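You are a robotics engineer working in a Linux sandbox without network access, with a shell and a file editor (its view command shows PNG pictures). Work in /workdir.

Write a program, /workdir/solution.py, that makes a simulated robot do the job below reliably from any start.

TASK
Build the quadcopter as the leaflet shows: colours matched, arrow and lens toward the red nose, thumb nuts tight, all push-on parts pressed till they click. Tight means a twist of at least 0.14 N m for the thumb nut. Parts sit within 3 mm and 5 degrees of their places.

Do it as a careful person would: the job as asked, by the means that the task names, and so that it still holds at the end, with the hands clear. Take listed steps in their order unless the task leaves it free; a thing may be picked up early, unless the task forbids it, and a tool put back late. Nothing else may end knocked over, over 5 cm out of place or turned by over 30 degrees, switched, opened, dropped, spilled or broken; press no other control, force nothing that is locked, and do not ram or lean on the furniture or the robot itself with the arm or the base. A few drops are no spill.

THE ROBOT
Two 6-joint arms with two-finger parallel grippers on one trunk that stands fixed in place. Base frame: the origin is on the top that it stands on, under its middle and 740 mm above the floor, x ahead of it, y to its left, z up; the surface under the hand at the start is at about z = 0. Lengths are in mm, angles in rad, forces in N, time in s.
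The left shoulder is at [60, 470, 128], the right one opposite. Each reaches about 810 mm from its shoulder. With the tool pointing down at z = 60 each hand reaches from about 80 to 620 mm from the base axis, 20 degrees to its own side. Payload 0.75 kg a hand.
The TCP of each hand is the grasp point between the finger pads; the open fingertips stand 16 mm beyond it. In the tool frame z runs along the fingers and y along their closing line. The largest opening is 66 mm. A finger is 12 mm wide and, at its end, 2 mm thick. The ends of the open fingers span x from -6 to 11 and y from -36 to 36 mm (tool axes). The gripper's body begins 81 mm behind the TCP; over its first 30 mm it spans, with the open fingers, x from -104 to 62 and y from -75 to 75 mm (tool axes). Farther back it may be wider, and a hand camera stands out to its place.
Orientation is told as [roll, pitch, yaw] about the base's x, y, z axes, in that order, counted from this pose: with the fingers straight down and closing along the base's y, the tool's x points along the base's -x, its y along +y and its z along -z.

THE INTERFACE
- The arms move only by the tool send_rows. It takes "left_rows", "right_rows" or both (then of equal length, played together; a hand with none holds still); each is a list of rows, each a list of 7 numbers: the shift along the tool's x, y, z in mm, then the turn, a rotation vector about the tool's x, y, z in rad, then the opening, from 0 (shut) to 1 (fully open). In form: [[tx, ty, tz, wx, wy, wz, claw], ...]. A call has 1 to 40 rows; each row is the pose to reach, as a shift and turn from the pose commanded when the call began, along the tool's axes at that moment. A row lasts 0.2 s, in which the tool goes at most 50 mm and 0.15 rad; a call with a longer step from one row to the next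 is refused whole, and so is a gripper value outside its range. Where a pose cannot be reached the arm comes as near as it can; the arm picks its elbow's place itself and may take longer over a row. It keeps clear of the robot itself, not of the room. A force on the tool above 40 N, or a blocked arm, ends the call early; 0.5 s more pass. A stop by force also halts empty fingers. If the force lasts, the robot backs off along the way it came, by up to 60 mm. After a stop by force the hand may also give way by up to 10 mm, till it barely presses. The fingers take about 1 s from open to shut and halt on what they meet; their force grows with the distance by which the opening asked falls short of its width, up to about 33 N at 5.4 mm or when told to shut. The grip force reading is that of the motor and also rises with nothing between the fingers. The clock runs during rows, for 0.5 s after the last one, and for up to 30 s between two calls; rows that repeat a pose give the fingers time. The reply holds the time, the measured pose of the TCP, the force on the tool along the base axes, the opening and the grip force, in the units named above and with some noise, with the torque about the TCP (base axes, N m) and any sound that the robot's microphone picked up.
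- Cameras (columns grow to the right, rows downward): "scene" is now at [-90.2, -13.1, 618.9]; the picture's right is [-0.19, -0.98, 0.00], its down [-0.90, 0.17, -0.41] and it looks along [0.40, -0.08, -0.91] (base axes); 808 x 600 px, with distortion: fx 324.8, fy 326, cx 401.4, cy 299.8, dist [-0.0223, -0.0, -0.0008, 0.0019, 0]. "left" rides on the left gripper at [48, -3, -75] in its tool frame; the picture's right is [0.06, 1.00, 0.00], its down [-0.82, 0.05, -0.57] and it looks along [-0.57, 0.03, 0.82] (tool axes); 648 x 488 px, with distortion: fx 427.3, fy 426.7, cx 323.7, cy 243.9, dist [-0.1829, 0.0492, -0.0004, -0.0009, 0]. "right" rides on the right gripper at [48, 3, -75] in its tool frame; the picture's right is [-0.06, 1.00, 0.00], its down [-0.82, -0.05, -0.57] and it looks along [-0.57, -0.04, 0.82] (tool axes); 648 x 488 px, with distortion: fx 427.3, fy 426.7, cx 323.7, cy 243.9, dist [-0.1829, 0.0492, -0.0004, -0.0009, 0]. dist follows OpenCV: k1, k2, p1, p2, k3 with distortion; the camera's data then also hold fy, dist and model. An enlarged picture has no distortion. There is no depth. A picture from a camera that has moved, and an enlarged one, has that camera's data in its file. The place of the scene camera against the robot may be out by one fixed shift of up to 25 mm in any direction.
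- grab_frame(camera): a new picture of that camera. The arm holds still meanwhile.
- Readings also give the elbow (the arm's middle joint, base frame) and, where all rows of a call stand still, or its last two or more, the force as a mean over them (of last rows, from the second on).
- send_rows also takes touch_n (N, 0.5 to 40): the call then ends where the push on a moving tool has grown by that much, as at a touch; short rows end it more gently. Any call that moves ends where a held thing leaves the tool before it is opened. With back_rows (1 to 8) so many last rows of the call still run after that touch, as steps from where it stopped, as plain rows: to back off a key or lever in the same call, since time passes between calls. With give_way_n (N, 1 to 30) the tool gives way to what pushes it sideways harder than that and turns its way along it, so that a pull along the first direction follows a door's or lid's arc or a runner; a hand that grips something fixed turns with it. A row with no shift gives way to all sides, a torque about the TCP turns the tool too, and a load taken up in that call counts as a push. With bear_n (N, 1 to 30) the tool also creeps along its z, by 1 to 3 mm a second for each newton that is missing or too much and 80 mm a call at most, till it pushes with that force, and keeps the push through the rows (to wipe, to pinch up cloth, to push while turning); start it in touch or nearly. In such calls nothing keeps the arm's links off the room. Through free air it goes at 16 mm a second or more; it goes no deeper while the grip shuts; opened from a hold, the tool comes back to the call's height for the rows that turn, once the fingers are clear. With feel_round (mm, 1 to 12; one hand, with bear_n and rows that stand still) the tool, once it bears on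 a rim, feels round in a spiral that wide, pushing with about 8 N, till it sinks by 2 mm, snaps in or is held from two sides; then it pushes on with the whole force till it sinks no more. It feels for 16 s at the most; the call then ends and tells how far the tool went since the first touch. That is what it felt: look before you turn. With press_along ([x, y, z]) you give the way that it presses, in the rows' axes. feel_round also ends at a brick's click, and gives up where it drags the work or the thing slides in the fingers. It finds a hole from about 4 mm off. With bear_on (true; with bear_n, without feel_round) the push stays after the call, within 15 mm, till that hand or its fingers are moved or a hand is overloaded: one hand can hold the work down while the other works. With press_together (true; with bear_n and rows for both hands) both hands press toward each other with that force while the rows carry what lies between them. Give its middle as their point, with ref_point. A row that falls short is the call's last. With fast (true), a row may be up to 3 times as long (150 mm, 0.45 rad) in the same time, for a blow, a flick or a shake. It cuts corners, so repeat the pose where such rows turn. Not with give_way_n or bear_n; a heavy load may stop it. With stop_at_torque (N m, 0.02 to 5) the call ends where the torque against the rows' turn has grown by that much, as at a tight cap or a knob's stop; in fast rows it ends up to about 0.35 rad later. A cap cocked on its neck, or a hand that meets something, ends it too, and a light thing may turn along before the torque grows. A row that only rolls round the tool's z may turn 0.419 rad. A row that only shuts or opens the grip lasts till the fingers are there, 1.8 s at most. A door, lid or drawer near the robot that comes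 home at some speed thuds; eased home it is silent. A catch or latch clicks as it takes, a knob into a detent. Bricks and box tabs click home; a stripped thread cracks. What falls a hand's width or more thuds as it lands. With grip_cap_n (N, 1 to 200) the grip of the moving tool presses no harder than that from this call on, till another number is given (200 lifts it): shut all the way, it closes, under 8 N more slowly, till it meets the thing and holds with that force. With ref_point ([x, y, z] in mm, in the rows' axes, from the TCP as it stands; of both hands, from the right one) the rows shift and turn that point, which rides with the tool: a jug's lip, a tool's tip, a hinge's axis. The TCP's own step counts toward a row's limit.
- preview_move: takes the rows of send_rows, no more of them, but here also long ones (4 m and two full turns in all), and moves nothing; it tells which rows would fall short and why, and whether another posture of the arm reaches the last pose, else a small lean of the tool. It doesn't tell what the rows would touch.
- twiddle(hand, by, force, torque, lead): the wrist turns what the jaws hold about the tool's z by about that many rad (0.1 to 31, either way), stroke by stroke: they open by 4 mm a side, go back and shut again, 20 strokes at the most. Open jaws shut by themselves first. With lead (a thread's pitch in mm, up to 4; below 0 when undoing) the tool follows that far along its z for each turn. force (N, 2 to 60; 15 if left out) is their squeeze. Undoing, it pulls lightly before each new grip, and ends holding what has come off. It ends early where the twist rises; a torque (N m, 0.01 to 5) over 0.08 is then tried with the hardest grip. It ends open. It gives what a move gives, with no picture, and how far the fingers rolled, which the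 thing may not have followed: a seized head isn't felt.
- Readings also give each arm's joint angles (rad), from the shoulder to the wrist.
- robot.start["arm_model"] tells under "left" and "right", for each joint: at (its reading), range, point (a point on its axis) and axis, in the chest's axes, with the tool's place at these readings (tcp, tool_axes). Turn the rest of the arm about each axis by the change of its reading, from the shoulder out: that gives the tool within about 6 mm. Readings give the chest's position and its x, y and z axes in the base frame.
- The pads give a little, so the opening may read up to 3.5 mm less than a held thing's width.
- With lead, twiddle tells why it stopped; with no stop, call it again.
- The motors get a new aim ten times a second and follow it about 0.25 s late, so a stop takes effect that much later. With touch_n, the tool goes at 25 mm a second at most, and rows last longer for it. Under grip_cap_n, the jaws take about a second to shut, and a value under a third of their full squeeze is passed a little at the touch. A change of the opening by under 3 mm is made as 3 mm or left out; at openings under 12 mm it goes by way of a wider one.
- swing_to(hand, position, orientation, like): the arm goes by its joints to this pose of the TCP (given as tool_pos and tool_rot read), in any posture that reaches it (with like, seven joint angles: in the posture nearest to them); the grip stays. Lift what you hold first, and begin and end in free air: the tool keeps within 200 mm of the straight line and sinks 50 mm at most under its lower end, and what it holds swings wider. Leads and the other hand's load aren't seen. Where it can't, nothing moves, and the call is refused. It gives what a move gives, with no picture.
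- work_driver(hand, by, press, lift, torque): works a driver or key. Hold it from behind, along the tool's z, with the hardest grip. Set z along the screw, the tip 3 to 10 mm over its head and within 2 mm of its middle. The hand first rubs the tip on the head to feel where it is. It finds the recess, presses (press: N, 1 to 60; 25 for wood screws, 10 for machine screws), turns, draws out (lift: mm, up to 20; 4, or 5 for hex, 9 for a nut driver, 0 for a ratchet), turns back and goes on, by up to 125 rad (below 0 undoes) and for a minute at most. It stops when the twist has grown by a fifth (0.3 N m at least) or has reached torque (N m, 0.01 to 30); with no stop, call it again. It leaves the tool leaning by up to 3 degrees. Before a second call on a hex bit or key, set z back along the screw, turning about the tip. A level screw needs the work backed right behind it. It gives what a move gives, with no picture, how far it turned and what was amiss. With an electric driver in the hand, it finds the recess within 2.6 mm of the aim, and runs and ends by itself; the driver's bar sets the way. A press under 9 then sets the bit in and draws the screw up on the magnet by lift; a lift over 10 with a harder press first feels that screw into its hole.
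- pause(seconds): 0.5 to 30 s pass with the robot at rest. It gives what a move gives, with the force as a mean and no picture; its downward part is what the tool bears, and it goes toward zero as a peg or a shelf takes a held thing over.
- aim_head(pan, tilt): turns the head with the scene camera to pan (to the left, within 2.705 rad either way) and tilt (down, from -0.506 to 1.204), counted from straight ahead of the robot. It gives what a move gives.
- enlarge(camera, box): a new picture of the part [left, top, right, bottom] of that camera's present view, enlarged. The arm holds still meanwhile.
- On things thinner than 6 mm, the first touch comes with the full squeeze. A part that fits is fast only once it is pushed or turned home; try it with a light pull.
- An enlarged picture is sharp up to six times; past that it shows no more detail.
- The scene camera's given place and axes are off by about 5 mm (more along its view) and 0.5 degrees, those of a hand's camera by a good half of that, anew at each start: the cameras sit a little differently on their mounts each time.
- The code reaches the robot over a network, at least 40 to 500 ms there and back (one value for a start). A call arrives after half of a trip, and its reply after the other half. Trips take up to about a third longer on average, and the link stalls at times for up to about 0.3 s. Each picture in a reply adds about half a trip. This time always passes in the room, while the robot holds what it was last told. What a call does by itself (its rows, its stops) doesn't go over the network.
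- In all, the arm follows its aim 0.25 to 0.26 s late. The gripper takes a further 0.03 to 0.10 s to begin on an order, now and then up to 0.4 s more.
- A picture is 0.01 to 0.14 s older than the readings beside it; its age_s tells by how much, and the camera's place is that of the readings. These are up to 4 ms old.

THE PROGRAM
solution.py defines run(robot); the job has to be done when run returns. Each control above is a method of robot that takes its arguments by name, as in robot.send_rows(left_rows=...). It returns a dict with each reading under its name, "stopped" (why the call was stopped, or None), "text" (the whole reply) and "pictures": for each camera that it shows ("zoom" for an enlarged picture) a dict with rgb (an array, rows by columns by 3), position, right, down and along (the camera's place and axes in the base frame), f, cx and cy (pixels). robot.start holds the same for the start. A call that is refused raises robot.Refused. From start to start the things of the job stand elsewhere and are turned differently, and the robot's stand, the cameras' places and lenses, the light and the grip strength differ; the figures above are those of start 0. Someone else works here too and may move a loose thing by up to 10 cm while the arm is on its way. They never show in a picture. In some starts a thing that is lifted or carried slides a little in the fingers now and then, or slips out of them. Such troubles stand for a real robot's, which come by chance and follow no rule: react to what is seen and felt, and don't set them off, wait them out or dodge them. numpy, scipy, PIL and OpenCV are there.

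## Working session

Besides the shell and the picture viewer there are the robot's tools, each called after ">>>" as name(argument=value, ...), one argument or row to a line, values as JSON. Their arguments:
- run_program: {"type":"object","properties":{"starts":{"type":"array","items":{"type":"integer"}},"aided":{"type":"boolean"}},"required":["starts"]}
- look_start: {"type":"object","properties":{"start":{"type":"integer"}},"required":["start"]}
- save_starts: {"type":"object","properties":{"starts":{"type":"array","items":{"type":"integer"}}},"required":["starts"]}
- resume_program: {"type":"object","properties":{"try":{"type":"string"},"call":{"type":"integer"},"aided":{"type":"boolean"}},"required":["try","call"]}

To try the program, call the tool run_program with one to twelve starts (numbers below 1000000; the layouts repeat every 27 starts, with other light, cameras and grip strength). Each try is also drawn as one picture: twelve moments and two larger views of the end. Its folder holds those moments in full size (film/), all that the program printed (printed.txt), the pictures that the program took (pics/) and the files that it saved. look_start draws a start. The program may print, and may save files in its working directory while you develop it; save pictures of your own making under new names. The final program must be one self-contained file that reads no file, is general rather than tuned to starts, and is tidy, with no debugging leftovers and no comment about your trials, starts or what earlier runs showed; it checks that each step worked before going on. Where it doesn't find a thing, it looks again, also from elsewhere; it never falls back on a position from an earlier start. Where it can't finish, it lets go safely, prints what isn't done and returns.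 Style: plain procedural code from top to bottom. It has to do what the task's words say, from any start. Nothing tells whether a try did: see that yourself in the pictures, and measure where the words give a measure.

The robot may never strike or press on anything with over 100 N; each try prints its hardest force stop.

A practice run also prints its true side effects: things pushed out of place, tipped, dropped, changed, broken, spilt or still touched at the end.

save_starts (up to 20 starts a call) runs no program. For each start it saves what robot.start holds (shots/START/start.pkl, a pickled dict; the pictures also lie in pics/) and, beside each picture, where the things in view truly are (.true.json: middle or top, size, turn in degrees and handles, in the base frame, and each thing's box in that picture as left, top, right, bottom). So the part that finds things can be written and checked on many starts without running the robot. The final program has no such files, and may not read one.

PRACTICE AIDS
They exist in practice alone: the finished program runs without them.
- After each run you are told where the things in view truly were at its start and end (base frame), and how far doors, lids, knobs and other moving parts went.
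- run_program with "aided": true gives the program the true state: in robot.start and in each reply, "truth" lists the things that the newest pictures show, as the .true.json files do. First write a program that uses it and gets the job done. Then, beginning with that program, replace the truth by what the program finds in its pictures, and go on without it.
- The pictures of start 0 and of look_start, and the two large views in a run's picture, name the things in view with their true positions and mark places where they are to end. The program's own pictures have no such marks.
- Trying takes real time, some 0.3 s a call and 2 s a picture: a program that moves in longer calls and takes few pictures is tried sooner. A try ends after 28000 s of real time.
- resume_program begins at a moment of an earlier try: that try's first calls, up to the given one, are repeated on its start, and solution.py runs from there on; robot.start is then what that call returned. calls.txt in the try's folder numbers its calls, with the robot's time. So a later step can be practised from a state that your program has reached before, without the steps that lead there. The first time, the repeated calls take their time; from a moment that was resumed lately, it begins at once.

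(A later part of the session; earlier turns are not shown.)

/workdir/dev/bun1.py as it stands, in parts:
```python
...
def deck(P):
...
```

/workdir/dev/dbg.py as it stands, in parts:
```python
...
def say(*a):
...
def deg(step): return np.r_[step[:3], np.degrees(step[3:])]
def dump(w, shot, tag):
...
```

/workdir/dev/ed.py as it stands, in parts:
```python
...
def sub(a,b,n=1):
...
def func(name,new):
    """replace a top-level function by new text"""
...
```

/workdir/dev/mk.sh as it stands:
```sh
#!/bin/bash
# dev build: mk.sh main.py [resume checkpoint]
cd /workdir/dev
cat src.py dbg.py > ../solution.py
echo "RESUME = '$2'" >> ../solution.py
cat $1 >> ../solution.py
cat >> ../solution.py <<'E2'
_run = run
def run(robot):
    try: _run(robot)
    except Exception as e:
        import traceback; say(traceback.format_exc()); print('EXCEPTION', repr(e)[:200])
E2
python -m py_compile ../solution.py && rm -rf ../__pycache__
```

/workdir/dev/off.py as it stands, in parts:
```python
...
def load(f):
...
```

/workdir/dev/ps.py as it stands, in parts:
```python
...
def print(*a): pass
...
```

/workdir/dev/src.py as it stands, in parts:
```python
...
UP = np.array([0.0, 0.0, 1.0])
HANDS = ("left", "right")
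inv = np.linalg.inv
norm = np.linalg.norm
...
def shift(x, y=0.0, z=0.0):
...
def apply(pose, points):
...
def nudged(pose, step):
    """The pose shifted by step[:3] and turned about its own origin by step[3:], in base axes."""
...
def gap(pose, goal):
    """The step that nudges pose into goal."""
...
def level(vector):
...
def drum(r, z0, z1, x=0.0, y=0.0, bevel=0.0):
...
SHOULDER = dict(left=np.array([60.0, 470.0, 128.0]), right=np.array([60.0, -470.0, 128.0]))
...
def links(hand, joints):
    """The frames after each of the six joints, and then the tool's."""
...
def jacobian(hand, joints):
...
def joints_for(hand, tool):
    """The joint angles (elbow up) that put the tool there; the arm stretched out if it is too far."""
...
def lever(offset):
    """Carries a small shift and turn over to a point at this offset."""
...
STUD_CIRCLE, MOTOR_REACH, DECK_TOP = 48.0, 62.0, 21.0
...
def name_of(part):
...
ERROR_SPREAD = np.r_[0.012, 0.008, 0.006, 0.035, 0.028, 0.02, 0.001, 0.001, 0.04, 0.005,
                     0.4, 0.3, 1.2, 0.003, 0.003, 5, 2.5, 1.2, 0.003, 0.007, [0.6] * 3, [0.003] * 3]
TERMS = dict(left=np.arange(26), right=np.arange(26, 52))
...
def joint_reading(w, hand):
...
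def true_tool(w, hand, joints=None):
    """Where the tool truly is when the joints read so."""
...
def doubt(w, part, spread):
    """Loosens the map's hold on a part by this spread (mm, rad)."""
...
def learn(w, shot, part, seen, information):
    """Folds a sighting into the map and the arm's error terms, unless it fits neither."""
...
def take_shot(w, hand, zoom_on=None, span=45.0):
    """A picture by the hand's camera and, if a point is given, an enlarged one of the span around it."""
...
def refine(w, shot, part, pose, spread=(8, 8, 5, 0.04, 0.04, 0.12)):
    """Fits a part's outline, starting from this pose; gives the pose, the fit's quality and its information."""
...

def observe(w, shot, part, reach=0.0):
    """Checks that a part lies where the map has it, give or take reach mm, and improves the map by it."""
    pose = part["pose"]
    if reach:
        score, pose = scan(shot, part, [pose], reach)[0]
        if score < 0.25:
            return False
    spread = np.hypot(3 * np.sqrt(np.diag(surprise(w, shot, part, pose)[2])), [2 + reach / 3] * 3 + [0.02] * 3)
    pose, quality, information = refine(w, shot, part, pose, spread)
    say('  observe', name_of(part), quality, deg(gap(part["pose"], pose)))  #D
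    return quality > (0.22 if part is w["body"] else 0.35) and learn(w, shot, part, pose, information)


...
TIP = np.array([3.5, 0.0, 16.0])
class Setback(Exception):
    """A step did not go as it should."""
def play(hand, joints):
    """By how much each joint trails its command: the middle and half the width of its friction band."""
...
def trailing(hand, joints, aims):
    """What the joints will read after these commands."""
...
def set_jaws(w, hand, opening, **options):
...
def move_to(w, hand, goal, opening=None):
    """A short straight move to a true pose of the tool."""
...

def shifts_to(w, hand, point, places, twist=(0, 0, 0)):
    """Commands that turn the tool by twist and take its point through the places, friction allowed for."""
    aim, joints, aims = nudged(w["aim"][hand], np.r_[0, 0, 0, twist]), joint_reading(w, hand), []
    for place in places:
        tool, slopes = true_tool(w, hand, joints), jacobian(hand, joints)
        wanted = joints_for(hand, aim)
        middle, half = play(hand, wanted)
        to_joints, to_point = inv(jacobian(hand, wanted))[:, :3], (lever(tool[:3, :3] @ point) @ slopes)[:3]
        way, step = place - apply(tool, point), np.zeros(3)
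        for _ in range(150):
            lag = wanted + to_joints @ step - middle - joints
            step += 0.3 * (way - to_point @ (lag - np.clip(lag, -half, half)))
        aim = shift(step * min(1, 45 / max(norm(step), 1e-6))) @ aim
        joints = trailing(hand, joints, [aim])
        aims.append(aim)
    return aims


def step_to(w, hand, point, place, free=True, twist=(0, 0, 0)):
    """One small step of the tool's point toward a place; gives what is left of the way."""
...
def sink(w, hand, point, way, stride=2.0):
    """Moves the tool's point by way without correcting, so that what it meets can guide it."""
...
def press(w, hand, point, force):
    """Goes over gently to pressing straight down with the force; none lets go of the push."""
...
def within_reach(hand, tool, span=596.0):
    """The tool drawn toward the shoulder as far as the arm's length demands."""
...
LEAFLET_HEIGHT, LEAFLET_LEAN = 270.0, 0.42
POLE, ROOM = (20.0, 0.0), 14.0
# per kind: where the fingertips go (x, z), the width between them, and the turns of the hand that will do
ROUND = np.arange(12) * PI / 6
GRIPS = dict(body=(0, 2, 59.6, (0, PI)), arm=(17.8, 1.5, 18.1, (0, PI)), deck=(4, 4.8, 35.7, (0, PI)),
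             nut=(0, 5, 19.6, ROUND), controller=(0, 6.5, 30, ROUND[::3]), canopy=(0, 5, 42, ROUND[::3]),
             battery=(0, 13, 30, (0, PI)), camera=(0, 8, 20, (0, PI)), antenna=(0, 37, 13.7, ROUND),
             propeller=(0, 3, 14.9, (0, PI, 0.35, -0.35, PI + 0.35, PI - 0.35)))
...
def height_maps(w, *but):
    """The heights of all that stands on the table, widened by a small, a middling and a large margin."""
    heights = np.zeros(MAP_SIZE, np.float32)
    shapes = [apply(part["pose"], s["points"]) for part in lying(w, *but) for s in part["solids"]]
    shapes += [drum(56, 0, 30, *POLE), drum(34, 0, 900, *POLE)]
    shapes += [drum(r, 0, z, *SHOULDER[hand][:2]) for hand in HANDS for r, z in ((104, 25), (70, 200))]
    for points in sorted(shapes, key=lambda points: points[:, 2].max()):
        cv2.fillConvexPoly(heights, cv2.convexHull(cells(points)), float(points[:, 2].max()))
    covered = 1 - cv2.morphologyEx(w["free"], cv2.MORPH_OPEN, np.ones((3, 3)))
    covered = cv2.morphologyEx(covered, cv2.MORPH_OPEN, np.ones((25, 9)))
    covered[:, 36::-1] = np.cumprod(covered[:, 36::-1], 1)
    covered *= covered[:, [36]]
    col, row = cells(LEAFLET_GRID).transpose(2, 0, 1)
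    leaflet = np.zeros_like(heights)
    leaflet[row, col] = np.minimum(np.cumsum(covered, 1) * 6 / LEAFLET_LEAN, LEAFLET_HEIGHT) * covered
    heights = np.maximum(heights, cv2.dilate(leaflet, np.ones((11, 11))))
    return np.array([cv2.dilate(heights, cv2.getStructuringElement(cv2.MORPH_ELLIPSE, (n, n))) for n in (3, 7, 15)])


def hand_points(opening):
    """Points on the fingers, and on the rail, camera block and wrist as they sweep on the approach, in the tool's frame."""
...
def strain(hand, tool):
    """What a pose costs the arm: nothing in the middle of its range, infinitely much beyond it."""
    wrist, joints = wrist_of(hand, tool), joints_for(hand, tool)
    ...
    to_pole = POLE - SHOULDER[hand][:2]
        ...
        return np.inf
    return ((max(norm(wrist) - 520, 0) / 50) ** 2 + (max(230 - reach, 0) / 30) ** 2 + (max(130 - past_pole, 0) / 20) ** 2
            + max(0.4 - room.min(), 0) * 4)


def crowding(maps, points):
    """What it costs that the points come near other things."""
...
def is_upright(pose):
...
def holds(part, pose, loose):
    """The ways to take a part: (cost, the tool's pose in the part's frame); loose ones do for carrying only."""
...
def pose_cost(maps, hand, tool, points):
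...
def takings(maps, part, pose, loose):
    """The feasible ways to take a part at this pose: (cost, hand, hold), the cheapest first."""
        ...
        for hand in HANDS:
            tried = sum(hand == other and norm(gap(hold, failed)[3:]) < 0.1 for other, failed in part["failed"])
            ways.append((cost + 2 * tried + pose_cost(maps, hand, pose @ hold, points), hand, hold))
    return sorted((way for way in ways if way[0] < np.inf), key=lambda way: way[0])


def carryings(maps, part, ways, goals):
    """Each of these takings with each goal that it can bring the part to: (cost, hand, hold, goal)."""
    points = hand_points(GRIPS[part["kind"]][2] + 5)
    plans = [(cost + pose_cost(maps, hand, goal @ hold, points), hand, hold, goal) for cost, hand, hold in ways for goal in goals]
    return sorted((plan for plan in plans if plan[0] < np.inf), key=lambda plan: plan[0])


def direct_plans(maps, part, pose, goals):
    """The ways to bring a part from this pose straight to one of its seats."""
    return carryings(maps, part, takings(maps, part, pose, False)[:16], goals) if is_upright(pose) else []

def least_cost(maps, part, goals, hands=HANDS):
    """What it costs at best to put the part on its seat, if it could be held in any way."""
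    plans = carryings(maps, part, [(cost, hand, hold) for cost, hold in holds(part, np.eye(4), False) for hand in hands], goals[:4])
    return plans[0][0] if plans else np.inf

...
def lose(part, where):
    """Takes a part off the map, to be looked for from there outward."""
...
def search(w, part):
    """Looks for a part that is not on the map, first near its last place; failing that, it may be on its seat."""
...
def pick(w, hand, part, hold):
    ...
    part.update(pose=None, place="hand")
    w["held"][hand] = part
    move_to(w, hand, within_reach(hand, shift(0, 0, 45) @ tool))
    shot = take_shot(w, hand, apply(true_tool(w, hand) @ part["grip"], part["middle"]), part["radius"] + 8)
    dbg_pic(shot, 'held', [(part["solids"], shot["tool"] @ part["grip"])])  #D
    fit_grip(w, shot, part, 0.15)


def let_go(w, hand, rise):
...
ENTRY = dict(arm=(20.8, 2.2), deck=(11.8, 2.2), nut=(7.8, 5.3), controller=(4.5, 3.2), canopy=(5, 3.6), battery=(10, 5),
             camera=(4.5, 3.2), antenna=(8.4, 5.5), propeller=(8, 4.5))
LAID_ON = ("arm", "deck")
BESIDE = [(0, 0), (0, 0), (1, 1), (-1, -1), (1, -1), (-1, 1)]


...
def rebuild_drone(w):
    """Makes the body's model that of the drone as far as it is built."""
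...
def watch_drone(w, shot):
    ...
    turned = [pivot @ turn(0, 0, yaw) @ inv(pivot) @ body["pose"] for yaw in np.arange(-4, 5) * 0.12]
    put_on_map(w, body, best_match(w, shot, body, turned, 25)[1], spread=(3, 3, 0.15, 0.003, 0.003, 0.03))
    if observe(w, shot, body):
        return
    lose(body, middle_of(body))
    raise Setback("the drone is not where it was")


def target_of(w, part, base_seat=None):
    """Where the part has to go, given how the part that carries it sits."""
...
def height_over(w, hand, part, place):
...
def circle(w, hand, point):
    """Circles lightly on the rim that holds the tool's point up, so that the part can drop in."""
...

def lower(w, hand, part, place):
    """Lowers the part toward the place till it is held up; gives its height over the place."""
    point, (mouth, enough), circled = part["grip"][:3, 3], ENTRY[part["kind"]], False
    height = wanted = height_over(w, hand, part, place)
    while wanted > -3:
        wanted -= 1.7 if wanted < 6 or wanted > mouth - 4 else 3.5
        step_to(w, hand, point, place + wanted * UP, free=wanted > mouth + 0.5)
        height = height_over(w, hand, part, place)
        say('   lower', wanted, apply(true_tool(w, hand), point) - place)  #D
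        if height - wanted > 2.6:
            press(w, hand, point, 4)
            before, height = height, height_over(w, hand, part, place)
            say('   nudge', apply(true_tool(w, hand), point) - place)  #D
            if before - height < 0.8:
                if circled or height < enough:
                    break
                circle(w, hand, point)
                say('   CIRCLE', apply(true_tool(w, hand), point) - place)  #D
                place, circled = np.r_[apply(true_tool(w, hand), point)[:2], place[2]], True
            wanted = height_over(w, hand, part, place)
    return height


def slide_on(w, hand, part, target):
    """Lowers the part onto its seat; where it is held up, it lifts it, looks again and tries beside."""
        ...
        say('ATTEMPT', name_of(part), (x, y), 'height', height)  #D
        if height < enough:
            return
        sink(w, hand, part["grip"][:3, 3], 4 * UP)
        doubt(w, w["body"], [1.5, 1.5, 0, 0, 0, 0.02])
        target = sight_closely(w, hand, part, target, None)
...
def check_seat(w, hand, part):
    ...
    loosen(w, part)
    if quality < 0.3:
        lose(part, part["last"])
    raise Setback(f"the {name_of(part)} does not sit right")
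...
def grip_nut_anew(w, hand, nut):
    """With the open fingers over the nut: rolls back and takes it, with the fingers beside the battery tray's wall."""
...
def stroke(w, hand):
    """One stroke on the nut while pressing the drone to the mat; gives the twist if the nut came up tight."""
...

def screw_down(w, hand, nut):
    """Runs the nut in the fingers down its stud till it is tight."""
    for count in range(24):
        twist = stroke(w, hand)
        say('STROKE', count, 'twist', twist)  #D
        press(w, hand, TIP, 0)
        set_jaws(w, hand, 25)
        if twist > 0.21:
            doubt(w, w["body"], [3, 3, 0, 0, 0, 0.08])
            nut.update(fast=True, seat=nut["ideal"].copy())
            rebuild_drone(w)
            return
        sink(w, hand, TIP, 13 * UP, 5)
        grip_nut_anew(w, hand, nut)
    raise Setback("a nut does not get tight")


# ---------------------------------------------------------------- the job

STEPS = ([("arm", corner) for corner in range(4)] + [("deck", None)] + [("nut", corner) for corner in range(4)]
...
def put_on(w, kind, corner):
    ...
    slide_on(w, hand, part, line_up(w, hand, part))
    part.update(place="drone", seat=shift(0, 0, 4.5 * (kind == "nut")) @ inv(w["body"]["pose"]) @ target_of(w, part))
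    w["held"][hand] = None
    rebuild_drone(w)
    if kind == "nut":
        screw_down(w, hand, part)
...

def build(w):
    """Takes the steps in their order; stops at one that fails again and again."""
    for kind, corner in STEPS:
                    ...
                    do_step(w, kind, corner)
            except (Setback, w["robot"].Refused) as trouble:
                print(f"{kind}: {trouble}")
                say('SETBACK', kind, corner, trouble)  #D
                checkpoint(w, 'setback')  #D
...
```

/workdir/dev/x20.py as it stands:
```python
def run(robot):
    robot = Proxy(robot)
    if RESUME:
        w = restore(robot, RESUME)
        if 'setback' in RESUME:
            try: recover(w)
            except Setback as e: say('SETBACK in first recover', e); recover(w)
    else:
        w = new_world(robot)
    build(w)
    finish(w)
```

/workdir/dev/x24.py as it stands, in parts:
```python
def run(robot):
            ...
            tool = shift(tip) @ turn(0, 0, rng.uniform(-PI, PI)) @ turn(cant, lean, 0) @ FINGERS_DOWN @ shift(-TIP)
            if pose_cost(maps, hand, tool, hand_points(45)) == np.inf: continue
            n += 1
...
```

```bash
cd /workdir/dev; cat > pv3.py <<'E'
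exec(open('src.py').read())
import pickle, re
np.set_printoptions(precision=1, suppress=True, linewidth=200)
out = [(tool,'body' in t) for g,tool,t in pickle.load(open('../runs/048_start0/preview.pkl','rb')) if g==0 and 'joint' not in t]
T=np.array([t for t,_ in out]); bad=np.array([b for _,b in out])
res=[]
for x0 in (-20,-10,0,10,20):
  for y0 in (0,20,30,40,50,60,70,80):
    for z0 in (0,-20,-40,-60,-80,-100,-120):
        r=np.min([norm((T@np.array([x0,s*y0,z0,1]))[:,:2]-SHOULDER['right'][:2],axis=1) for s in (-1,1)],0)
        th=r[bad].max()
        res.append(((r[~bad]<=th).sum(),x0,y0,z0,th))
for r in sorted(res)[:12]: print(r)
print(len(bad), bad.sum())
# nearest parts in layouts
import glob
E
python pv3.py; python - <<'E'
import glob, json, re, numpy as np, pickle
d=[]
for f in glob.glob('/workdir/runs/04[57]_start*/dbg.txt'):
    for l in open(f):
        m=re.search(r'===== (?:fetch|carry) (\D+?) [\dN].*?\[\s*([-\d.]+)\s+([-\d.]+)\s+([-\d.]+)\s*\]',l)
        if m:
            x,y=float(m.group(2)),float(m.group(3)); d.append((round(np.hypot(x-60,abs(y)-470)),m.group(1),f.split('/')[3]))
print(sorted(set(d))[:15])
E
```

```text
(np.int64(36), 0, 0, -80, np.float64(182.50385392082643))
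(np.int64(39), 0, 20, -60, np.float64(166.53736905666332))
(np.int64(40), 0, 40, -40, np.float64(151.10238328437975))
(np.int64(41), 0, 30, -60, np.float64(161.41215328646328))
(np.int64(42), 10, 40, -40, np.float64(149.7315684618582))
(np.int64(45), 10, 20, -60, np.float64(165.87708615842416))
(np.int64(45), 10, 50, -40, np.float64(145.1660816773199))
(np.int64(46), 10, 30, -60, np.float64(160.07077936451708))
(np.int64(46), 10, 40, -60, np.float64(154.8282513266064))
(np.int64(47), -10, 0, -80, np.float64(187.32518904825847))
(np.int64(50), 0, 0, -100, np.float64(189.15590804782522))
(np.int64(52), 0, 20, -80, np.float64(173.68320729044072))
435 50
[(151, 'nut', '045_start12'), (155, 'purple arm', '045_start8'), (158, 'battery', '047_start22'), (159, 'battery', '047_start22'), (160, 'purple propeller', '045_start10'), (163, 'antenna', '045_start10'), (171, 'nut', '047_start60'), (171, 'purple arm', '045_start14'), (172, 'nut', '047_start22'), (173, 'purple arm', '047_start24'), (174, 'camera', '045_start10'), (174, 'canopy', '047_start24'), (176, 'purple arm', '045_start17'), (182, 'purple arm', '045_start9'), (183, 'purple arm', '047_start24')]
```

```bash
cd /workdir/dev; cat > pv4.py <<'E'
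exec(open('src.py').read())
import pickle, re
import matplotlib; matplotlib.use('Agg'); import matplotlib.pyplot as plt
E
cat > pv4.py <<'E'
exec(open('src.py').read())
import pickle, re
from scipy.optimize import least_squares
np.set_printoptions(precision=1, suppress=True, linewidth=200)
out = [(tool,float(re.search(r'short by ([\d.]+) mm', t).group(1)) if 'body' in t else 0) for g,tool,t in pickle.load(open('../runs/048_start0/preview.pkl','rb')) if g==0 and 'joint' not in t]
T=np.array([t for t,_ in out]); sh=np.array([b for _,b in out]); bad=sh>0
for t,s in sorted(out,key=lambda o:o[1]):
    if s>0:
        e=shift(0,0,s)@t
        p=apply(e,(0,0,-80))-SHOULDER['right']*(1,1,0); tip=apply(e,TIP)-SHOULDER['right']*(1,1,0)
        tow=level(-p)
        print(s, 'p80 r',round(norm(p[:2])),'ang',round(np.degrees(np.arctan2(p[1],p[0]))),'z',round(p[2]),'tip r',round(norm(tip[:2])),'z',round(tip[2]),'tow in tool',np.round(tow@e[:3,:3],2)*10)
E
python pv4.py
```

```text
4.0 p80 r 177 ang 46 z 118 tip r 174 z 29 tow in tool [1.6 9.9 0.6]
4.0 p80 r 177 ang 14 z 118 tip r 156 z 26 tow in tool [-6.9 -6.8  2.5]
6.0 p80 r 181 ang 24 z 120 tip r 161 z 30 tow in tool [-2.9  9.3  2.4]
8.0 p80 r 183 ang 19 z 111 tip r 204 z 35 tow in tool [ 2.5  9.6 -1.5]
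8.0 p80 r 176 ang 101 z 113 tip r 168 z 29 tow in tool [-2.6 -9.5  1.6]
14.0 p80 r 172 ang 85 z 104 tip r 160 z 20 tow in tool [-3.3 -9.2  2. ]
15.0 p80 r 173 ang 5 z 115 tip r 150 z 31 tow in tool [-4.9 -8.2  3. ]
18.0 p80 r 156 ang 11 z 110 tip r 123 z 21 tow in tool [ 8.8 -3.4  3.2]
21.0 p80 r 162 ang 1 z 124 tip r 143 z 39 tow in tool [ 8.9 -4.1  2.1]
24.0 p80 r 171 ang 17 z 136 tip r 154 z 44 tow in tool [-5.9  7.8  2.1]
26.0 p80 r 172 ang 71 z 128 tip r 151 z 36 tow in tool [-4.3  8.7  2.5]
28.0 p80 r 169 ang 86 z 138 tip r 156 z 44 tow in tool [6.4 7.6 1.1]
28.0 p80 r 166 ang -3 z 139 tip r 153 z 44 tow in tool [0.2 9.9 1.4]
29.0 p80 r 167 ang 52 z 152 tip r 154 z 57 tow in tool [-1.7 -9.8  1.4]
32.0 p80 r 174 ang -9 z 124 tip r 156 z 47 tow in tool [-0.4 -9.6  2.8]
32.0 p80 r 160 ang 50 z 135 tip r 151 z 59 tow in tool [-1.7 -9.6  2. ]
33.0 p80 r 170 ang -17 z 132 tip r 146 z 41 tow in tool [-7.9  5.4  2.9]
36.0 p80 r 177 ang 34 z 146 tip r 152 z 66 tow in tool [5.  8.1 3.1]
37.0 p80 r 173 ang 69 z 143 tip r 146 z 51 tow in tool [-0.6 -9.6  2.9]
43.0 p80 r 170 ang 84 z 156 tip r 145 z 65 tow in tool [0.7 9.6 2.7]
43.0 p80 r 156 ang 12 z 156 tip r 147 z 65 tow in tool [-7.1 -6.9  1.6]
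44.0 p80 r 177 ang 35 z 163 tip r 150 z 71 tow in tool [ 0.7 -9.6  2.8]
50.0 p80 r 163 ang 84 z 150 tip r 146 z 61 tow in tool [5.2 8.3 1.9]
51.0 p80 r 155 ang 46 z 167 tip r 128 z 75 tow in tool [1.  9.6 2.8]
51.0 p80 r 162 ang -14 z 168 tip r 124 z 80 tow in tool [ 9.  -2.5  3.7]
53.0 p80 r 173 ang 51 z 167 tip r 137 z 83 tow in tool [-7.1 -5.6  4.3]
54.0 p80 r 160 ang 67 z 166 tip r 129 z 75 tow in tool [3.6 8.8 3.2]
55.0 p80 r 173 ang 52 z 158 tip r 121 z 81 tow in tool [ 5.1 -6.7  5.4]
56.0 p80 r 155 ang 8 z 170 tip r 128 z 79 tow in tool [-0.4 -9.6  2.8]
57.0 p80 r 161 ang 52 z 173 tip r 146 z 81 tow in tool [-5.5 -8.1  2. ]
61.0 p80 r 173 ang 10 z 161 tip r 130 z 76 tow in tool [6.4 6.3 4.3]
62.0 p80 r 164 ang 73 z 165 tip r 145 z 85 tow in tool [4.3 8.7 2.6]
62.0 p80 r 170 ang -16 z 169 tip r 137 z 81 tow in tool [ 6.  -7.3  3.3]
62.0 p80 r 160 ang -15 z 172 tip r 138 z 88 tow in tool [-4.9  8.2  3. ]
63.0 p80 r 158 ang 95 z 175 tip r 139 z 87 tow in tool [2.3 9.5 2.2]
64.0 p80 r 177 ang -19 z 155 tip r 144 z 71 tow in tool [-6.6  6.3  4.1]
64.0 p80 r 167 ang 49 z 172 tip r 139 z 83 tow in tool [7.8 5.6 2.8]
64.0 p80 r 162 ang 15 z 169 tip r 145 z 80 tow in tool [ 5.3 -8.2  1.9]
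64.0 p80 r 159 ang 21 z 172 tip r 124 z 83 tow in tool [9.2 2.1 3.4]
64.0 p80 r 163 ang 48 z 165 tip r 133 z 75 tow in tool [2.2 9.3 3.1]
67.0 p80 r 177 ang 23 z 163 tip r 138 z 80 tow in tool [-5.5  7.   4.5]
67.0 p80 r 161 ang 39 z 174 tip r 145 z 91 tow in tool [-6.  -7.5  2.6]
68.0 p80 r 159 ang 100 z 182 tip r 133 z 93 tow in tool [7.1 6.5 2.6]
71.0 p80 r 170 ang 61 z 165 tip r 128 z 82 tow in tool [-6.2  6.2  4.8]
72.0 p80 r 157 ang 64 z 173 tip r 141 z 79 tow in tool [-2.2 -9.6  1.7]
74.0 p80 r 179 ang 43 z 162 tip r 130 z 82 tow in tool [ 8.  -3.3  4.9]
77.0 p80 r 150 ang 48 z 180 tip r 128 z 95 tow in tool [9.1 3.2 2.5]
78.0 p80 r 165 ang 34 z 173 tip r 148 z 84 tow in tool [ 5.1 -8.4  1.9]
78.0 p80 r 155 ang 71 z 172 tip r 139 z 81 tow in tool [-5.8 -7.9  2.1]
79.0 p80 r 167 ang 41 z 170 tip r 133 z 87 tow in tool [-6.7  6.2  4.1]
```

```bash
cd /workdir/dev; cat > e8.py <<'E'
from ed import *
func('shifts_to', '''def shifts_to(w, hand, point, places, twist=(0, 0, 0)):
    """Commands that turn the tool by twist and take its point through the places, friction allowed for."""
    wanted, joints, aims = joints_for(hand, nudged(w["aim"][hand], np.r_[0, 0, 0, twist])), joint_reading(w, hand), []
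    for place in places:
        tool, (middle, half) = true_tool(w, hand, joints), play(hand, wanted)
        slopes = lever(tool[:3, :3] @ point) @ jacobian(hand, joints)
        to_joints, way, step, tries = inv(slopes)[:, :3], place - apply(tool, point), np.zeros(3), []
        for _ in range(150):
            lag = wanted + to_joints @ step - middle - joints
            left = way - slopes[:3] @ (lag - np.clip(lag, -half, half))
            tries.append((norm(left), step))
            step = step + 0.3 * left
        step = min(tries, key=lambda tried: tried[0])[1]
        wanted = wanted + to_joints @ step / max(1, norm(step) / 40, np.abs(to_joints @ step).max() / 0.15)
        aims.append(links(hand, wanted)[6])
        joints = trailing(hand, joints, aims[-1:])
    return aims
''')
sub('''    shapes += [drum(r, 0, z, *SHOULDER[hand][:2]) for hand in HANDS for r, z in ((104, 25), (70, 200))]
''', '''    shapes += [drum(104, 0, 200, *SHOULDER[hand][:2]) for hand in HANDS]
''')
sub('''    return ((max(norm(wrist) - 520, 0) / 50) ** 2 + (max(230 - reach, 0) / 30) ** 2 + (max(130 - past_pole, 0) / 20) ** 2
            + max(0.4 - room.min(), 0) * 4)
''', '''    excess = np.array([(norm(wrist) - 520) / 50, (norm(wrist) - 555) / 14, (230 - reach) / 30, (130 - past_pole) / 20])
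    return (np.maximum(excess, 0) ** 2).sum() + max(0.4 - room.min(), 0) * 4
''')
func('pose_cost', '''def pose_cost(maps, hand, tool, points, care=1.0):
    cost = care * strain(hand, tool)
    return cost + crowding(maps, apply(tool, points)) if cost < np.inf else cost
''')
sub('''            tried = sum(hand == other and norm(gap(hold, failed)[3:]) < 0.1 for other, failed in part["failed"])
''', '''            tried = sum(np.exp(-2 * norm(gap(hold, failed)[3:])) for other, failed in part["failed"] if other == hand)
''')
sub('''def carryings(maps, part, ways, goals):
    """Each of these takings with each goal that it can bring the part to: (cost, hand, hold, goal)."""
    points = hand_points(GRIPS[part["kind"]][2] + 5)
    plans = [(cost + pose_cost(maps, hand, goal @ hold, points), hand, hold, goal) for cost, hand, hold in ways for goal in goals]
''', '''def carryings(maps, part, ways, goals, care=1.0):
    """Each of these takings with each goal that it can bring the part to: (cost, hand, hold, goal)."""
    points = hand_points(GRIPS[part["kind"]][2] + 5)
    plans = [(cost + pose_cost(maps, hand, goal @ hold, points, care), hand, hold, goal)
             for cost, hand, hold in ways for goal in goals]
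''')
sub('''takings(maps, part, pose, False)[:16], goals) if is_upright(pose) else []''', '''takings(maps, part, pose, False)[:16], goals, SEAT_CARE) if is_upright(pose) else []''')
sub('''    plans = carryings(maps, part, [(cost, hand, hold) for cost, hold in holds(part, np.eye(4), False) for hand in hands], goals[:4])
''', '''    ways = [(cost, hand, hold) for cost, hold in holds(part, np.eye(4), False) for hand in hands]
    plans = carryings(maps, part, ways, goals[:4], SEAT_CARE)
''')
sub('POLE, ROOM = (20.0, 0.0), 14.0\n', 'POLE, ROOM = (20.0, 0.0), 14.0\n# how much more a strained posture counts at a seat than on the table\nSEAT_CARE = 2.5\n')

# F4
sub('''def observe(w, shot, part, reach=0.0):''', '''def observe(w, shot, part, reach=0.0, least=None):''')
sub('''    return quality > (0.22 if part is w["body"] else 0.35) and learn(''', '''    return quality > (least or (0.22 if part is w["body"] else 0.35)) and learn(''')
sub('''spread=(3, 3, 0.15, 0.003, 0.003, 0.03))
    if observe(w, shot, body):
        return
''', '''spread=(3, 3, 0.15, 0.003, 0.003, 0.03))
    remainder = TERMS[shot["hand"]][20:]
    w["cov"][remainder, remainder] += (4 * ERROR_SPREAD[20:]) ** 2
    if observe(w, shot, body, least=0.15):
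        return
''')

# F7
func('lower', '''def lower(w, hand, part, place):
    """Lowers the part toward the place till it is held up; gives its height over the place, or infinity if it strays."""
    point, (mouth, enough), centre, circled = part["grip"][:3, 3], ENTRY[part["kind"]], place, False
    height = wanted = height_over(w, hand, part, place)
    while wanted > -3:
        wanted -= 1.7 if wanted < 6 or wanted > mouth - 4 else 3.5
        step_to(w, hand, point, centre + wanted * UP, free=wanted > mouth + 0.5)
        height = height_over(w, hand, part, place)
        say('   lower', wanted, apply(true_tool(w, hand), point) - place)  #D
        if height - wanted > 2.6:
            press(w, hand, point, 4)
            before, height = height, height_over(w, hand, part, place)
            say('   nudge', apply(true_tool(w, hand), point) - place)  #D
            if before - height < 0.8:
                if circled or height < enough:
                    break
                circle(w, hand, point)
                say('   CIRCLE', apply(true_tool(w, hand), point) - place)  #D
                if height_over(w, hand, part, place) < height - 1:
                    centre = np.r_[apply(true_tool(w, hand), point)[:2], place[2]]
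                circled = True
            wanted = height_over(w, hand, part, place)
    return height if norm((apply(true_tool(w, hand), point) - place)[:2]) < STRAYED else np.inf
''')
sub('''LAID_ON = ("arm", "deck")
''', '''LAID_ON = ("arm", "deck")
STRAYED = 5.5
''')

# F5
sub('''def slide_on(w, hand, part, target):''', '''def is_caught(w, hand):
    """Lifts the held part a little; if the drone comes up with it, lets both down again and tells so."""
    body, before, seat = w["body"], true_tool(w, hand), w["held"][hand]["ideal"]
    sink(w, hand, TIP, 10 * UP)
    shot = take_shot(w, hand)
    moved = shot["tool"] @ inv(before)
    fits = [refine(w, shot, body, pose, (4, 4, 4, 0.08, 0.08, 0.08)) for pose in (body["pose"], moved @ body["pose"])]
    pose, quality, _ = max(fits, key=lambda found: found[1])
    rise, lift = ((other @ seat - body["pose"] @ seat)[2, 3] for other in (pose, moved @ body["pose"]))
    say('CAUGHT?', 'rise', rise, 'lift', lift, [f[1] for f in fits], deg(gap(body["pose"], pose)))  #D
    dump(w, shot, 'caught')  #D
    if quality < 0.2 or rise < max(0.6 * lift, 4):
        return False
    sink(w, hand, TIP, -(lift + 1) * UP)
    doubt(w, body, [3, 3, 0, 0, 0, 0.05])
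    return True


def count_as_on(w, hand):
    """Enters the held part as being on its seat."""
    part, w["held"][hand] = w["held"][hand], None
    part.update(place="drone", seat=shift(0, 0, 4.5 * (part["kind"] == "nut")) @ inv(w["body"]["pose"]) @ target_of(w, part))
    rebuild_drone(w)


def slide_on(w, hand, part, target):''')
sub('''        if height < enough:
            return
        sink(w, hand, part["grip"][:3, 3], 4 * UP)
        doubt(''', '''        if height < enough or is_caught(w, hand):
            return
        doubt(''')
sub('''    part.update(place="drone", seat=shift(0, 0, 4.5 * (kind == "nut")) @ inv(w["body"]["pose"]) @ target_of(w, part))
    w["held"][hand] = None
    rebuild_drone(w)
    if kind == "nut":''', '''    count_as_on(w, hand)
    if kind == "nut":''')
sub('''def count_as_on(w, hand):''', '''def at_its_seat(w, hand):
    """Whether the held part is so near its seat that it may be caught there."""
    part = w["held"][hand]
    if "ideal" not in part or w["body"]["pose"] is None:
        return False
    off = gap(w["body"]["pose"] @ part["ideal"], true_tool(w, hand) @ part["grip"])
    return norm(off[:2]) < STRAYED and off[2] < ENTRY[part["kind"]][0] + 2


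def count_as_on(w, hand):''')
sub('''    w["held"][hand] = part
    move_to(w, hand, within_reach(hand, shift(0, 0, 45) @ tool))
''', '''    w["held"][hand] = part
    if at_its_seat(w, hand) and is_caught(w, hand):
        part["fast"] = part["kind"] not in (*LAID_ON, "nut")
        count_as_on(w, hand)
        raise Setback(f"the {name_of(part)} holds on to the drone")
    move_to(w, hand, within_reach(hand, shift(0, 0, 45) @ tool))
''')
sub('''                w["held"][hand] = part
                sink(w, hand, TIP, 25 * UP, 3)
''', '''                w["held"][hand] = part
                if at_its_seat(w, hand) and is_caught(w, hand):
                    count_as_on(w, hand)
                else:
                    sink(w, hand, TIP, 25 * UP, 3)
''')

# F8
sub('''    if quality < 0.3:
        lose(part, part["last"])''', '''    if quality < 0.3 or off[2] <= -2.7:
        lose(part, part["last"])''')

# F3
func('screw_down', '''def screw_down(w, hand, nut):
    """Runs the nut in the fingers down its stud till it is tight; a twist counts only with the fingers off the deck."""
    stiff_strokes = 0
    for count in range(24):
        twist = stroke(w, hand)
        press(w, hand, TIP, 0)
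        off_deck = apply(inv(w["body"]["pose"]) @ true_tool(w, hand), TIP)[2] > DECK_TOP + 1.5
        stiff_strokes = stiff_strokes + 1 if twist > 0.21 and off_deck else 0
        say('STROKE', count, 'twist', twist, off_deck, 'height', nut["seat"][2, 3] - DECK_TOP)  #D
        set_jaws(w, hand, 25)
        if stiff_strokes > 2 * (nut["seat"][2, 3] > DECK_TOP + 2.5):
            doubt(w, w["body"], [3, 3, 0, 0, 0, 0.08])
            nut.update(fast=True, seat=nut["ideal"].copy())
            rebuild_drone(w)
            return
        sink(w, hand, TIP, 13 * UP, 5)
        grip_nut_anew(w, hand, nut)
    raise Setback("a nut does not get tight")
''')
E
python e8.py; grep -h "^\[.*drone turned" ../runs/047_start*/dbg.txt | awk '{print $NF}' | tr -d ']' | head -60 | tr '\n' ' '; grep -h -B6 "STROKE.*twist 0\.[234]" ../runs/047_start*/dbg.txt | grep -o "tip z.*" | sort -k3 -n | awk '{print $3}' | tr '\n' ' ' | cut -c1-400
```

```text
 4.05 3.55 3.17 2.65 2.25 1.78 4.81  4.85  3.42  2.64 2.19  2.59 1.76 2.14 2.11  0.73 4.36 4.72 4.28 3.69 3.19  4.75 4.46 4.44 4.14 3.53 2.84  2.16  1.54 0.86  4.03 5.08 6.01 6.05 5.93 4.89 4.48  3.35 2.93 2.26 1.92 4.73 4.65 3.68 3.22 2.31  1.17  -0.22 -0.18 -0.15 -0.13 -0.01 0.01 1.12 1.35 1.75 2.38 2.41 2.56 2.58 2.61 2.98 3.01 3.05 3.36 3.5 3.74 3.85 4.07 4.36 4.43 4.48 4.5 4.5 4.57 4.62 4.72 4.82 4.83 4.86 4.92 4.94 4.94 5.03 5.06 5.06 5.11 5.12 5.12 5.16 5.17 5.19 5.19 5.2 5.2 5.24 5.26 5.39 5.46 5.48 5.49 5.52 5.52 5.54 5.55 5.56 5.6 5.66 5.69 5.69 5.7 5.72 5.72 5.74 5.74 5.75 5.77 5.81 5.82 5.84 5.86 5.9 5.96 5.99 5.99 6.0 6.02 6.03
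```

```bash
cd /workdir/dev; python - <<'E'
import glob,re
out=[]
for f in sorted(glob.glob('../runs/04[57]_start*/dbg.txt')):
    hs=[];tz=[]
    for l in open(f):
        if 'fetch nut' in l: hs=[];tz=[]
        m=re.search(r'drone turned.*nut ([\d.]+) \[(.*)\]',l)
        if m: hs.append(float(m.group(2).split()[2]))
        m=re.search(r'tip z ([-\d.]+)',l)
        if m: tz.append(float(m.group(1)))
        m=re.search(r'STROKE (\d+) twist ([\d.]+)',l)
        if m and float(m.group(2))>0.21: out.append((f.split('/')[2],int(m.group(1)),hs[-3:],tz[-1]))
for o in out:
    if not o[2] or o[2][-1]>1.5 or o[3]<4.5: print(o)
print(len(out))
E
```

```text
('045_start10', 6, [2.52, 2.33, 1.87], 6.05)
('045_start12', 8, [1.98, 1.16, 0.77], 3.37)
('045_start14', 7, [3.06, 2.9, 2.1], 7.17)
('045_start16', 12, [-0.5, -1.14, -1.4], 4.14)
('045_start17', 7, [2.98, 2.73, 2.71], 5.48)
('045_start9', 8, [2.4, 2.66, 2.0], 7.54)
('045_start9', 7, [2.81, 2.38, 1.78], 6.61)
('047_start18', 7, [2.65, 2.25, 1.78], 5.2)
('047_start18', 8, [2.7, 2.64, 2.19], 6.97)
('047_start18', 0, [], -0.22)
('047_start19', 6, [3.69, 3.19, 2.6], 7.17)
('047_start19', 12, [1.54, 0.86, 0.4], 3.85)
('047_start19', 12, [2.93, 2.26, 1.92], 6.27)
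('047_start20', 12, [3.65, 3.3, 2.47], 4.5)
('047_start21', 8, [2.93, 2.64, 2.28], 7.25)
('047_start21', 8, [2.61, 2.71, 1.92], 7.06)
('047_start21', 6, [3.92, 3.38, 2.34], 6.51)
('047_start22', 7, [3.02, 2.61, 1.85], 4.92)
('047_start22', 6, [3.6, 2.76, 1.94], 5.49)
('047_start24', 8, [3.07, 2.43, 1.96], 4.36)
('047_start24', 7, [2.62, 2.1, 1.18], 1.12)
('047_start25', 6, [2.3, 1.25, 0.65], 4.07)
('047_start25', 11, [3.19, 2.29, 2.07], 2.38)
('047_start26', 8, [2.76, 2.14, 1.86], 2.41)
('047_start55', 7, [3.57, 2.77, 2.33], 6.32)
('047_start56', 6, [2.44, 2.33, 1.79], 2.56)
('047_start60', 7, [3.39, 2.7, 2.3], 7.21)
72
```

```bash
cd /workdir/dev; python - <<'E'
from ed import *
sub('(nut["seat"][2, 3] > DECK_TOP + 2.5)', '(nut["seat"][2, 3] > DECK_TOP + 3.2)')
sub('''def build(w):
    """Takes the steps in their order; stops at one that fails again and again."""''','''def build(w):
    """Takes the steps in their order; stops at one that fails again and again."""''')
sub('''            except (Setback, w["robot"].Refused) as trouble:
                print(f"{kind}: {trouble}")
''','''            except (Setback, w["robot"].Refused, np.linalg.LinAlgError) as trouble:
                print(f"{kind}: {trouble}")
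''')
E
grep -l "slipped out\|left the tool\|thud" ../runs/*/dbg.txt; grep -h "slipped out\|left the tool\|thud" ../runs/*/dbg.txt | cut -c1-200 | head -20; grep -h "^\[.*\] grip" ../runs/04[57]*/dbg.txt | python -c "
import sys,re
import numpy as np
for l in sys.stdin:
    m=re.search(r'change \[(.*)\]',l); v=np.array(m.group(1).split(),float)
    if np.linalg.norm(v[:3])>5: print(l.strip()[:130])
" | head -40; ./mk.sh x20.py
```

```text
../runs/029_start0/dbg.txt
../runs/030_start0/dbg.txt
../runs/047_start23/dbg.txt
[627] send_rows TEXT stopped in row 3 (right hand): the held thing left the tool; the commanded pose is now the measured one ['stopped in row 3 (right hand): the held thing left the tool; the commande
[479] send_rows TEXT stopped in row 7 (right hand): the held thing left the tool; the commanded pose is now the measured one ['stopped in row 7 (right hand): the held thing left the tool; the commande
[452] send_rows TEXT None ['heard: thud, thud']
[1355] grip antenna q 0.2 15 change [-2.76  0.47 14.49 -0.95 -6.39 -0.06] open 12.6
[1112] grip battery q 0.45 15 change [ -8.32   0.84   6.95   0.37 -13.15  -0.32] open 28.9
[1147] grip battery q 0.74 1 change [-3.95 -0.84  4.3  -0.32 -1.74 -0.21] open 28.9
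[1108] grip antenna q 0.53 15 change [16.4   0.12  9.16  0.03 26.55  0.03] open 12.4
[234] grip purple arm q 0.59 1 change [ 4.02  0.1  -8.28 -0.17 23.8   0.24] open 16.8
[1288] grip battery q 0.48 1 change [-3.2  -0.82  4.2  -0.16 -0.12 -0.07] open 28.8
[1197] grip antenna q 0.4 15 change [14.24 -0.01  7.01  0.03 21.81  0.02] open 12.5
```

```bash
cd /workdir/dev; cat ps.py | head -70; (timeout 500 python ps.py 0 2 > /tmp/a.txt 2>&1 &) ; timeout 500 python ps.py 2 4 > /tmp/b.txt 2>&1; sleep 20; cat /tmp/a.txt /tmp/b.txt | cut -c1-200 | tail -60
```

```text
# planning dry run: ps.py [n perturbed per layout]
import sys
exec(open('/workdir/dev/off.py').read())
LOG=[]
def say(*a): LOG.append(' '.join(str(np.round(x,1) if isinstance(x,(float,np.floating,np.ndarray)) else x) for x in a))
def checkpoint(*a): pass
def pick(w,hand,part,hold):
    part['failed'].append((hand,hold)); part['grip']=inv(hold); part.update(pose=None,place='hand')
def set_down(w,hand,part,goal):
    part.update(place='table',failed=[]); put_on_map(w,part,goal)
def put_on(w,kind,corner):
    hand,part=fetch(w,kind,corner); part.update(place='drone',seat=part['ideal'],fast=True); rebuild_drone(w)
    if kind=='nut' and w['jig']: w['body']['pose']=w['body']['pose']@turn(0,0,np.random.uniform(-.15,0))@shift(*np.random.uniform(-4,4,2))
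def recover(w): pass
def print(*a): pass
class R: Refused=KeyError
def work(job):
    f,seed=job; w=pickle.load(open(f,'rb')); w.update(robot=R,surveyed=True,jig=seed>0); LOG.clear(); np.random.seed(seed); t0=time.time()
    if seed:
        for part in w['parts']:
            for _ in range(30):
                old=part['pose']; c=shift(middle_of(part)*(1,1,0)); d=np.random.uniform(-1,1,2)*(70 if np.random.rand()<.15 else 10)
                part['pose']=shift(*d)@c@turn(0,0,np.random.uniform(-3,3) if part['kind']!='arm' else np.random.uniform(-.3,.3))@inv(c)@old
                m=height_maps(w,part); col,row=cells(np.vstack([apply(part['pose'],s['points']) for s in part['solids']])).T
                if not m[1][row,col].any() and min(norm(middle_of(part)[:2]-SHOULDER[h][:2]) for h in HANDS)<630 and middle_of(part)[0]>40: break
                part['pose']=old
    build(w)
    ok=all(is_done(w,*s) for s in STEPS)
    big=[l[6:60] for l in LOG if l.startswith('=====') and float([x for x in l.split() if x.replace('.','').isdigit() and '.' in x][0])>9]
    return f"{f[7:-4]} s{seed} {'ok' if ok else 'FAIL'} carries {sum('= carry' in l for l in LOG)} t {time.time()-t0:.0f} {sorted(set(l for l in LOG if 'SETBACK' in l))} {big}"
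if __name__=='__main__':
    from multiprocessing import Pool
    import builtins
    cv2.setNumThreads(1)
    jobs=[(f,s) for s in range(int(sys.argv[1]),int(sys.argv[2])) for f in sorted(glob.glob('/tmp/w_'+(sys.argv[3] if len(sys.argv)>3 else '')+'*.pkl'))]
    if len(jobs)==1: builtins.print(work(jobs[0])); builtins.print('\n'.join(LOG))
    else:
        for r in Pool(2).imap(work,jobs): builtins.print(r[:330],flush=True)
044_start35 s0 ok carries 4 t 17 [] []
044_start36 s0 ok carries 6 t 19 [] ['carry antenna 18.7 left [105.   80.1   7.6] [ 126.2 -1']
044_start38 s0 ok carries 4 t 15 [] []
044_start39 s0 ok carries 6 t 18 [] ['carry antenna 16.2 left [291.1 488.6   7.7] [310. 377.']
044_start41 s0 ok carries 6 t 16 [] ['carry purple arm 9.8 left [171.5 341.5  19.5] [317.5 2']
044_start42 s0 ok carries 7 t 15 [] ['carry antenna 17.9 right [129.4  57.2   7.7] [ 133. -2']
012_start0 s1 ok carries 5 t 15 [] []
012_start1 s1 ok carries 6 t 16 [] []
012_start2 s1 ok carries 3 t 11 [] []
012_start3 s1 ok carries 6 t 16 [] ['carry camera 10.2 right [  93.  -321.5   11. ] [ 205.4']
012_start4 s1 ok carries 8 t 18 [] ['carry orange arm 40.0 left [303.   93.   19.3] [337.5 ', 'carry orange arm 40.0 right [152.2  73.6  19.4] [  77.', 'carry antenna 16.5 left [578.  275.6   7.6] [43
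012_start7 s1 ok carries 6 t 16 [] []
044_start28 s1 ok carries 6 t 14 [] []
044_start29 s1 ok carries 3 t 10 [] []
044_start30 s1 ok carries 5 t 13 [] ['carry camera 10.2 right [  93.8 -321.9   11.1] [ 205.4']
044_start31 s1 ok carries 9 t 19 [] ['carry antenna 16.5 left [579.2 276.2   7.6] [433.8 243']
044_start32 s1 FAIL carries 3 t 6 ['SETBACK battery None no way is found to move the battery'] []
044_start33 s1 ok carries 7 t 14 [] []
044_start35 s1 ok carries 8 t 19 [] ['carry purple arm 10.4 left [231.4 472.3  19.6] [277.5 ', 'carry purple arm 13.3 left [191.2 415.   19.6] [247. 3']
044_start36 s1 ok carries 7 t 17 [] ['carry antenna 18.7 left [97.1 78.4  7.6] [ 126.2 -123.']
044_start38 s1 ok carries 5 t 11 [] ['carry antenna 16.5 left [250.3 506.9   7.7] [310. 377.']
044_start39 s1 ok carries 5 t 11 [] []
044_start41 s1 FAIL carries 4 t 7 ['SETBACK arm 2 no way is found to move the purple arm'] []
044_start42 s1 ok carries 6 t 8 [] []
012_start0 s2 ok carries 7 t 14 [] ['carry camera 9.9 right [ 149.4 -328.8   11. ] [ 193.3 ']
012_start1 s2 ok carries 8 t 17 [] []
012_start2 s2 ok carries 4 t 14 [] []
012_start3 s2 ok carries 10 t 23 [] ['carry controller 12.9 left [499.8 -49.6   6.7] [410. 1', 'carry camera 13.1 right [  99.4 -315.2   11. ] [ 225.4']
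012_start4 s2 ok carries 9 t 22 [] ['carry antenna 16.5 left [582.  266.2   7.6] [433.8 263']
012_start7 s2 ok carries 4 t 15 [] []
044_start28 s2 ok carries 8 t 19 [] []
044_start29 s2 ok carries 4 t 15 [] []
044_start30 s2 ok carries 10 t 24 [] ['carry controller 12.8 left [500.2 -48.9   6.7] [410. 1', 'carry camera 13.1 right [ 100.2 -315.6   11.1] [ 225.4']
044_start31 s2 ok carries 9 t 24 [] ['carry antenna 16.5 left [583.2 266.8   7.6] [433.8 263']
044_start32 s2 FAIL carries 4 t 9 ['SETBACK camera None no way is found to move the camera'] []
044_start33 s2 ok carries 6 t 19 [] []
044_start35 s2 ok carries 4 t 12 [] ['carry purple arm 9.1 left [209.8 406.7  19.6] [293. 36']
044_start36 s2 ok carries 4 t 14 [] []
044_start38 s2 ok carries 5 t 16 [] ['carry antenna 16.5 left [247.1 505.8   7.7] [310. 377.']
044_start39 s2 ok carries 5 t 20 [] []
044_start41 s2 ok carries 8 t 16 [] ['carry purple arm 10.8 left [178.6 341.4  19.5] [317.5 ']
044_start42 s2 ok carries 7 t 16 [] ['carry antenna 19.5 right [124.3  48.5   7.7] [ 153.8 -']
012_start0 s3 ok carries 4 t 13 [] []
012_start1 s3 ok carries 7 t 17 [] []
012_start2 s3 ok carries 6 t 22 [] []
012_start3 s3 ok carries 6 t 18 [] []
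012_start4 s3 ok carries 7 t 20 [] ['carry antenna 18.8 left [596.5 269.5   7.6] [433.8 263']
012_start7 s3 ok carries 6 t 13 [] []
044_start28 s3 ok carries 7 t 14 [] []
044_start29 s3 ok carries 6 t 20 [] []
044_start30 s3 ok carries 5 t 12 [] ['fetch orange propeller 3 9.7 right lean 20.1 [ 369.2 -']
044_start31 s3 ok carries 9 t 23 [] []
044_start32 s3 FAIL carries 5 t 10 ['SETBACK camera None no way is found to move the camera'] []
044_start33 s3 ok carries 7 t 14 [] ['carry orange arm 40.0 left [236.4 150.8  19.4] [297.5 ']
044_start35 s3 ok carries 5 t 14 [] ['fetch purple arm 2 9.6 left lean 20.1 [193.2 407.9  19']
044_start36 s3 ok carries 6 t 14 [] ['carry antenna 18.5 left [102.5  83.4   7.6] [ 170. -11', 'carry orange propeller 11.4 right [ 291.1 -428.4    8.', 'fetch orange propeller 3 11.4 right lean 20.1 
044_start38 s3 ok carries 6 t 12 [] ['carry purple propeller 11.1 right [ 408.  -287.     8.', 'fetch purple propeller 2 11.1 right lean 20.1 [ 410.  ']
044_start39 s3 ok carries 4 t 8 [] []
044_start41 s3 ok carries 6 t 7 [] ['carry purple arm 16.7 left [167.2 345.3  19.5] [250.  ']
044_start42 s3 ok carries 8 t 6 [] ['carry antenna 16.7 right [133.5  62.1   7.7] [ 207. -1', 'fetch purple arm 2 9.6 left lean 20.1 [211.2 380.2  19']
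```

```bash
cd /workdir/dev; cat > pv5.py <<'E'
exec(open('src.py').read())
import pickle, re
from scipy.optimize import least_squares
np.set_printoptions(precision=1, suppress=True, linewidth=200)
out = [(tool,float(re.search(r'short by ([\d.]+) mm', t).group(1)) if 'body' in t else 0) for g,tool,t in pickle.load(open('../runs/048_start0/preview.pkl','rb')) if g==0 and 'joint' not in t]
T=np.array([t for t,_ in out]); sh=np.array([b for _,b in out]); bad=sh>0
E=T.copy(); E[:,2,3]+=sh
def dist(p,T):
    h=p[0]; d=[]
    for x,y,z,rho in p[1:].reshape(-1,4):
        for s in (-1,1):
            q=(T@np.array([x,s*y,z,1]))[:,:3]-SHOULDER['right']*(1,1,0)
            d.append(np.hypot(norm(q[:,:2],axis=1),np.maximum(q[:,2]-h,0))-rho)
    return np.min(d,0)
def res(p): return np.r_[dist(p,E[bad]), np.minimum(dist(p,T[~bad]),0)*2]
rng=np.random.default_rng(0)
for n in (1,2):
  best=[]
  for k in range(60):
    p0=np.r_[rng.uniform(20,130),np.array([[rng.uniform(-20,20),rng.uniform(0,70),rng.uniform(-100,10),rng.uniform(100,160)] for _ in range(n)]).ravel()]
    r=least_squares(res,p0,loss='soft_l1',f_scale=2); best.append((r.cost,r.x))
  best.sort(key=lambda b:b[0])
  for c,p in best[:3]:
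    d=dist(p,T); print(n,round(c),p,'rms',np.sqrt((dist(p,E[bad])**2).mean()),'worst bad',d[bad].max(),'fp',(d[~bad]<d[bad].max()).sum())
E
python pv5.py
```

```text
1 344 [ 85.5  -2.2  11.5 -44.1 153.7] rms 6.297330284522981 worst bad 24.38726757179063 fp 70
1 344 [ 85.5  -2.2  11.5 -44.1 153.7] rms 6.297330283442837 worst bad 24.38726611994352 fp 70
1 344 [ 85.5  -2.2  11.5 -44.1 153.7] rms 6.297330359265727 worst bad 24.387267657659862 fp 70
2 273 [ 73.5  17.7 -82.8 -69.4 101.2  -2.1  13.7 -27.7 147.1] rms 4.865862962292557 worst bad 8.7946349773961 fp 24
2 273 [ 73.5  -2.1  13.7 -27.7 147.1  17.7  82.8 -69.4 101.2] rms 4.865863045894305 worst bad 8.794635179869374 fp 24
2 273 [ 73.5  17.7  82.8 -69.4 101.2  -2.1  13.7 -27.7 147.1] rms 4.865862411181665 worst bad 8.79462213547626 fp 24
```

```bash
cd /workdir/dev; cat >> pv5.py <<'E'
for a,b in ((104,150),(108,152),(108,156),(110,158),(106,160),(112,160)):
    q=np.array([norm((T@np.array([*p,1]))[:,:2]-SHOULDER['right'][:2],axis=1) for p in [(0,80,-70),(0,-80,-70),(0,0,-30)]]).T
    no=(q<(a,a,b)).any(1); print(a,b,'missed',sh[bad&~no],'fp',(no&~bad).sum())
E
sed -i 's/^for n in (1,2):/for n in ():/' pv5.py; python pv5.py
```

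```text
104 150 missed [61. 21. 26.  8. 62. 57. 64.  4. 15. 64. 67. 24. 53. 33. 28. 36. 74.  6.] fp 10
108 152 missed [21. 62. 64.  4. 15. 64. 67. 24. 53. 33. 28. 36. 74.] fp 12
108 156 missed [64.  4. 15. 24. 33. 28. 36.] fp 16
110 158 missed [ 4. 15. 24. 28. 36.] fp 20
106 160 missed [ 8.  4. 24. 28. 36.  6.] fp 20
112 160 missed [ 4. 24. 28. 36.] fp 25
```

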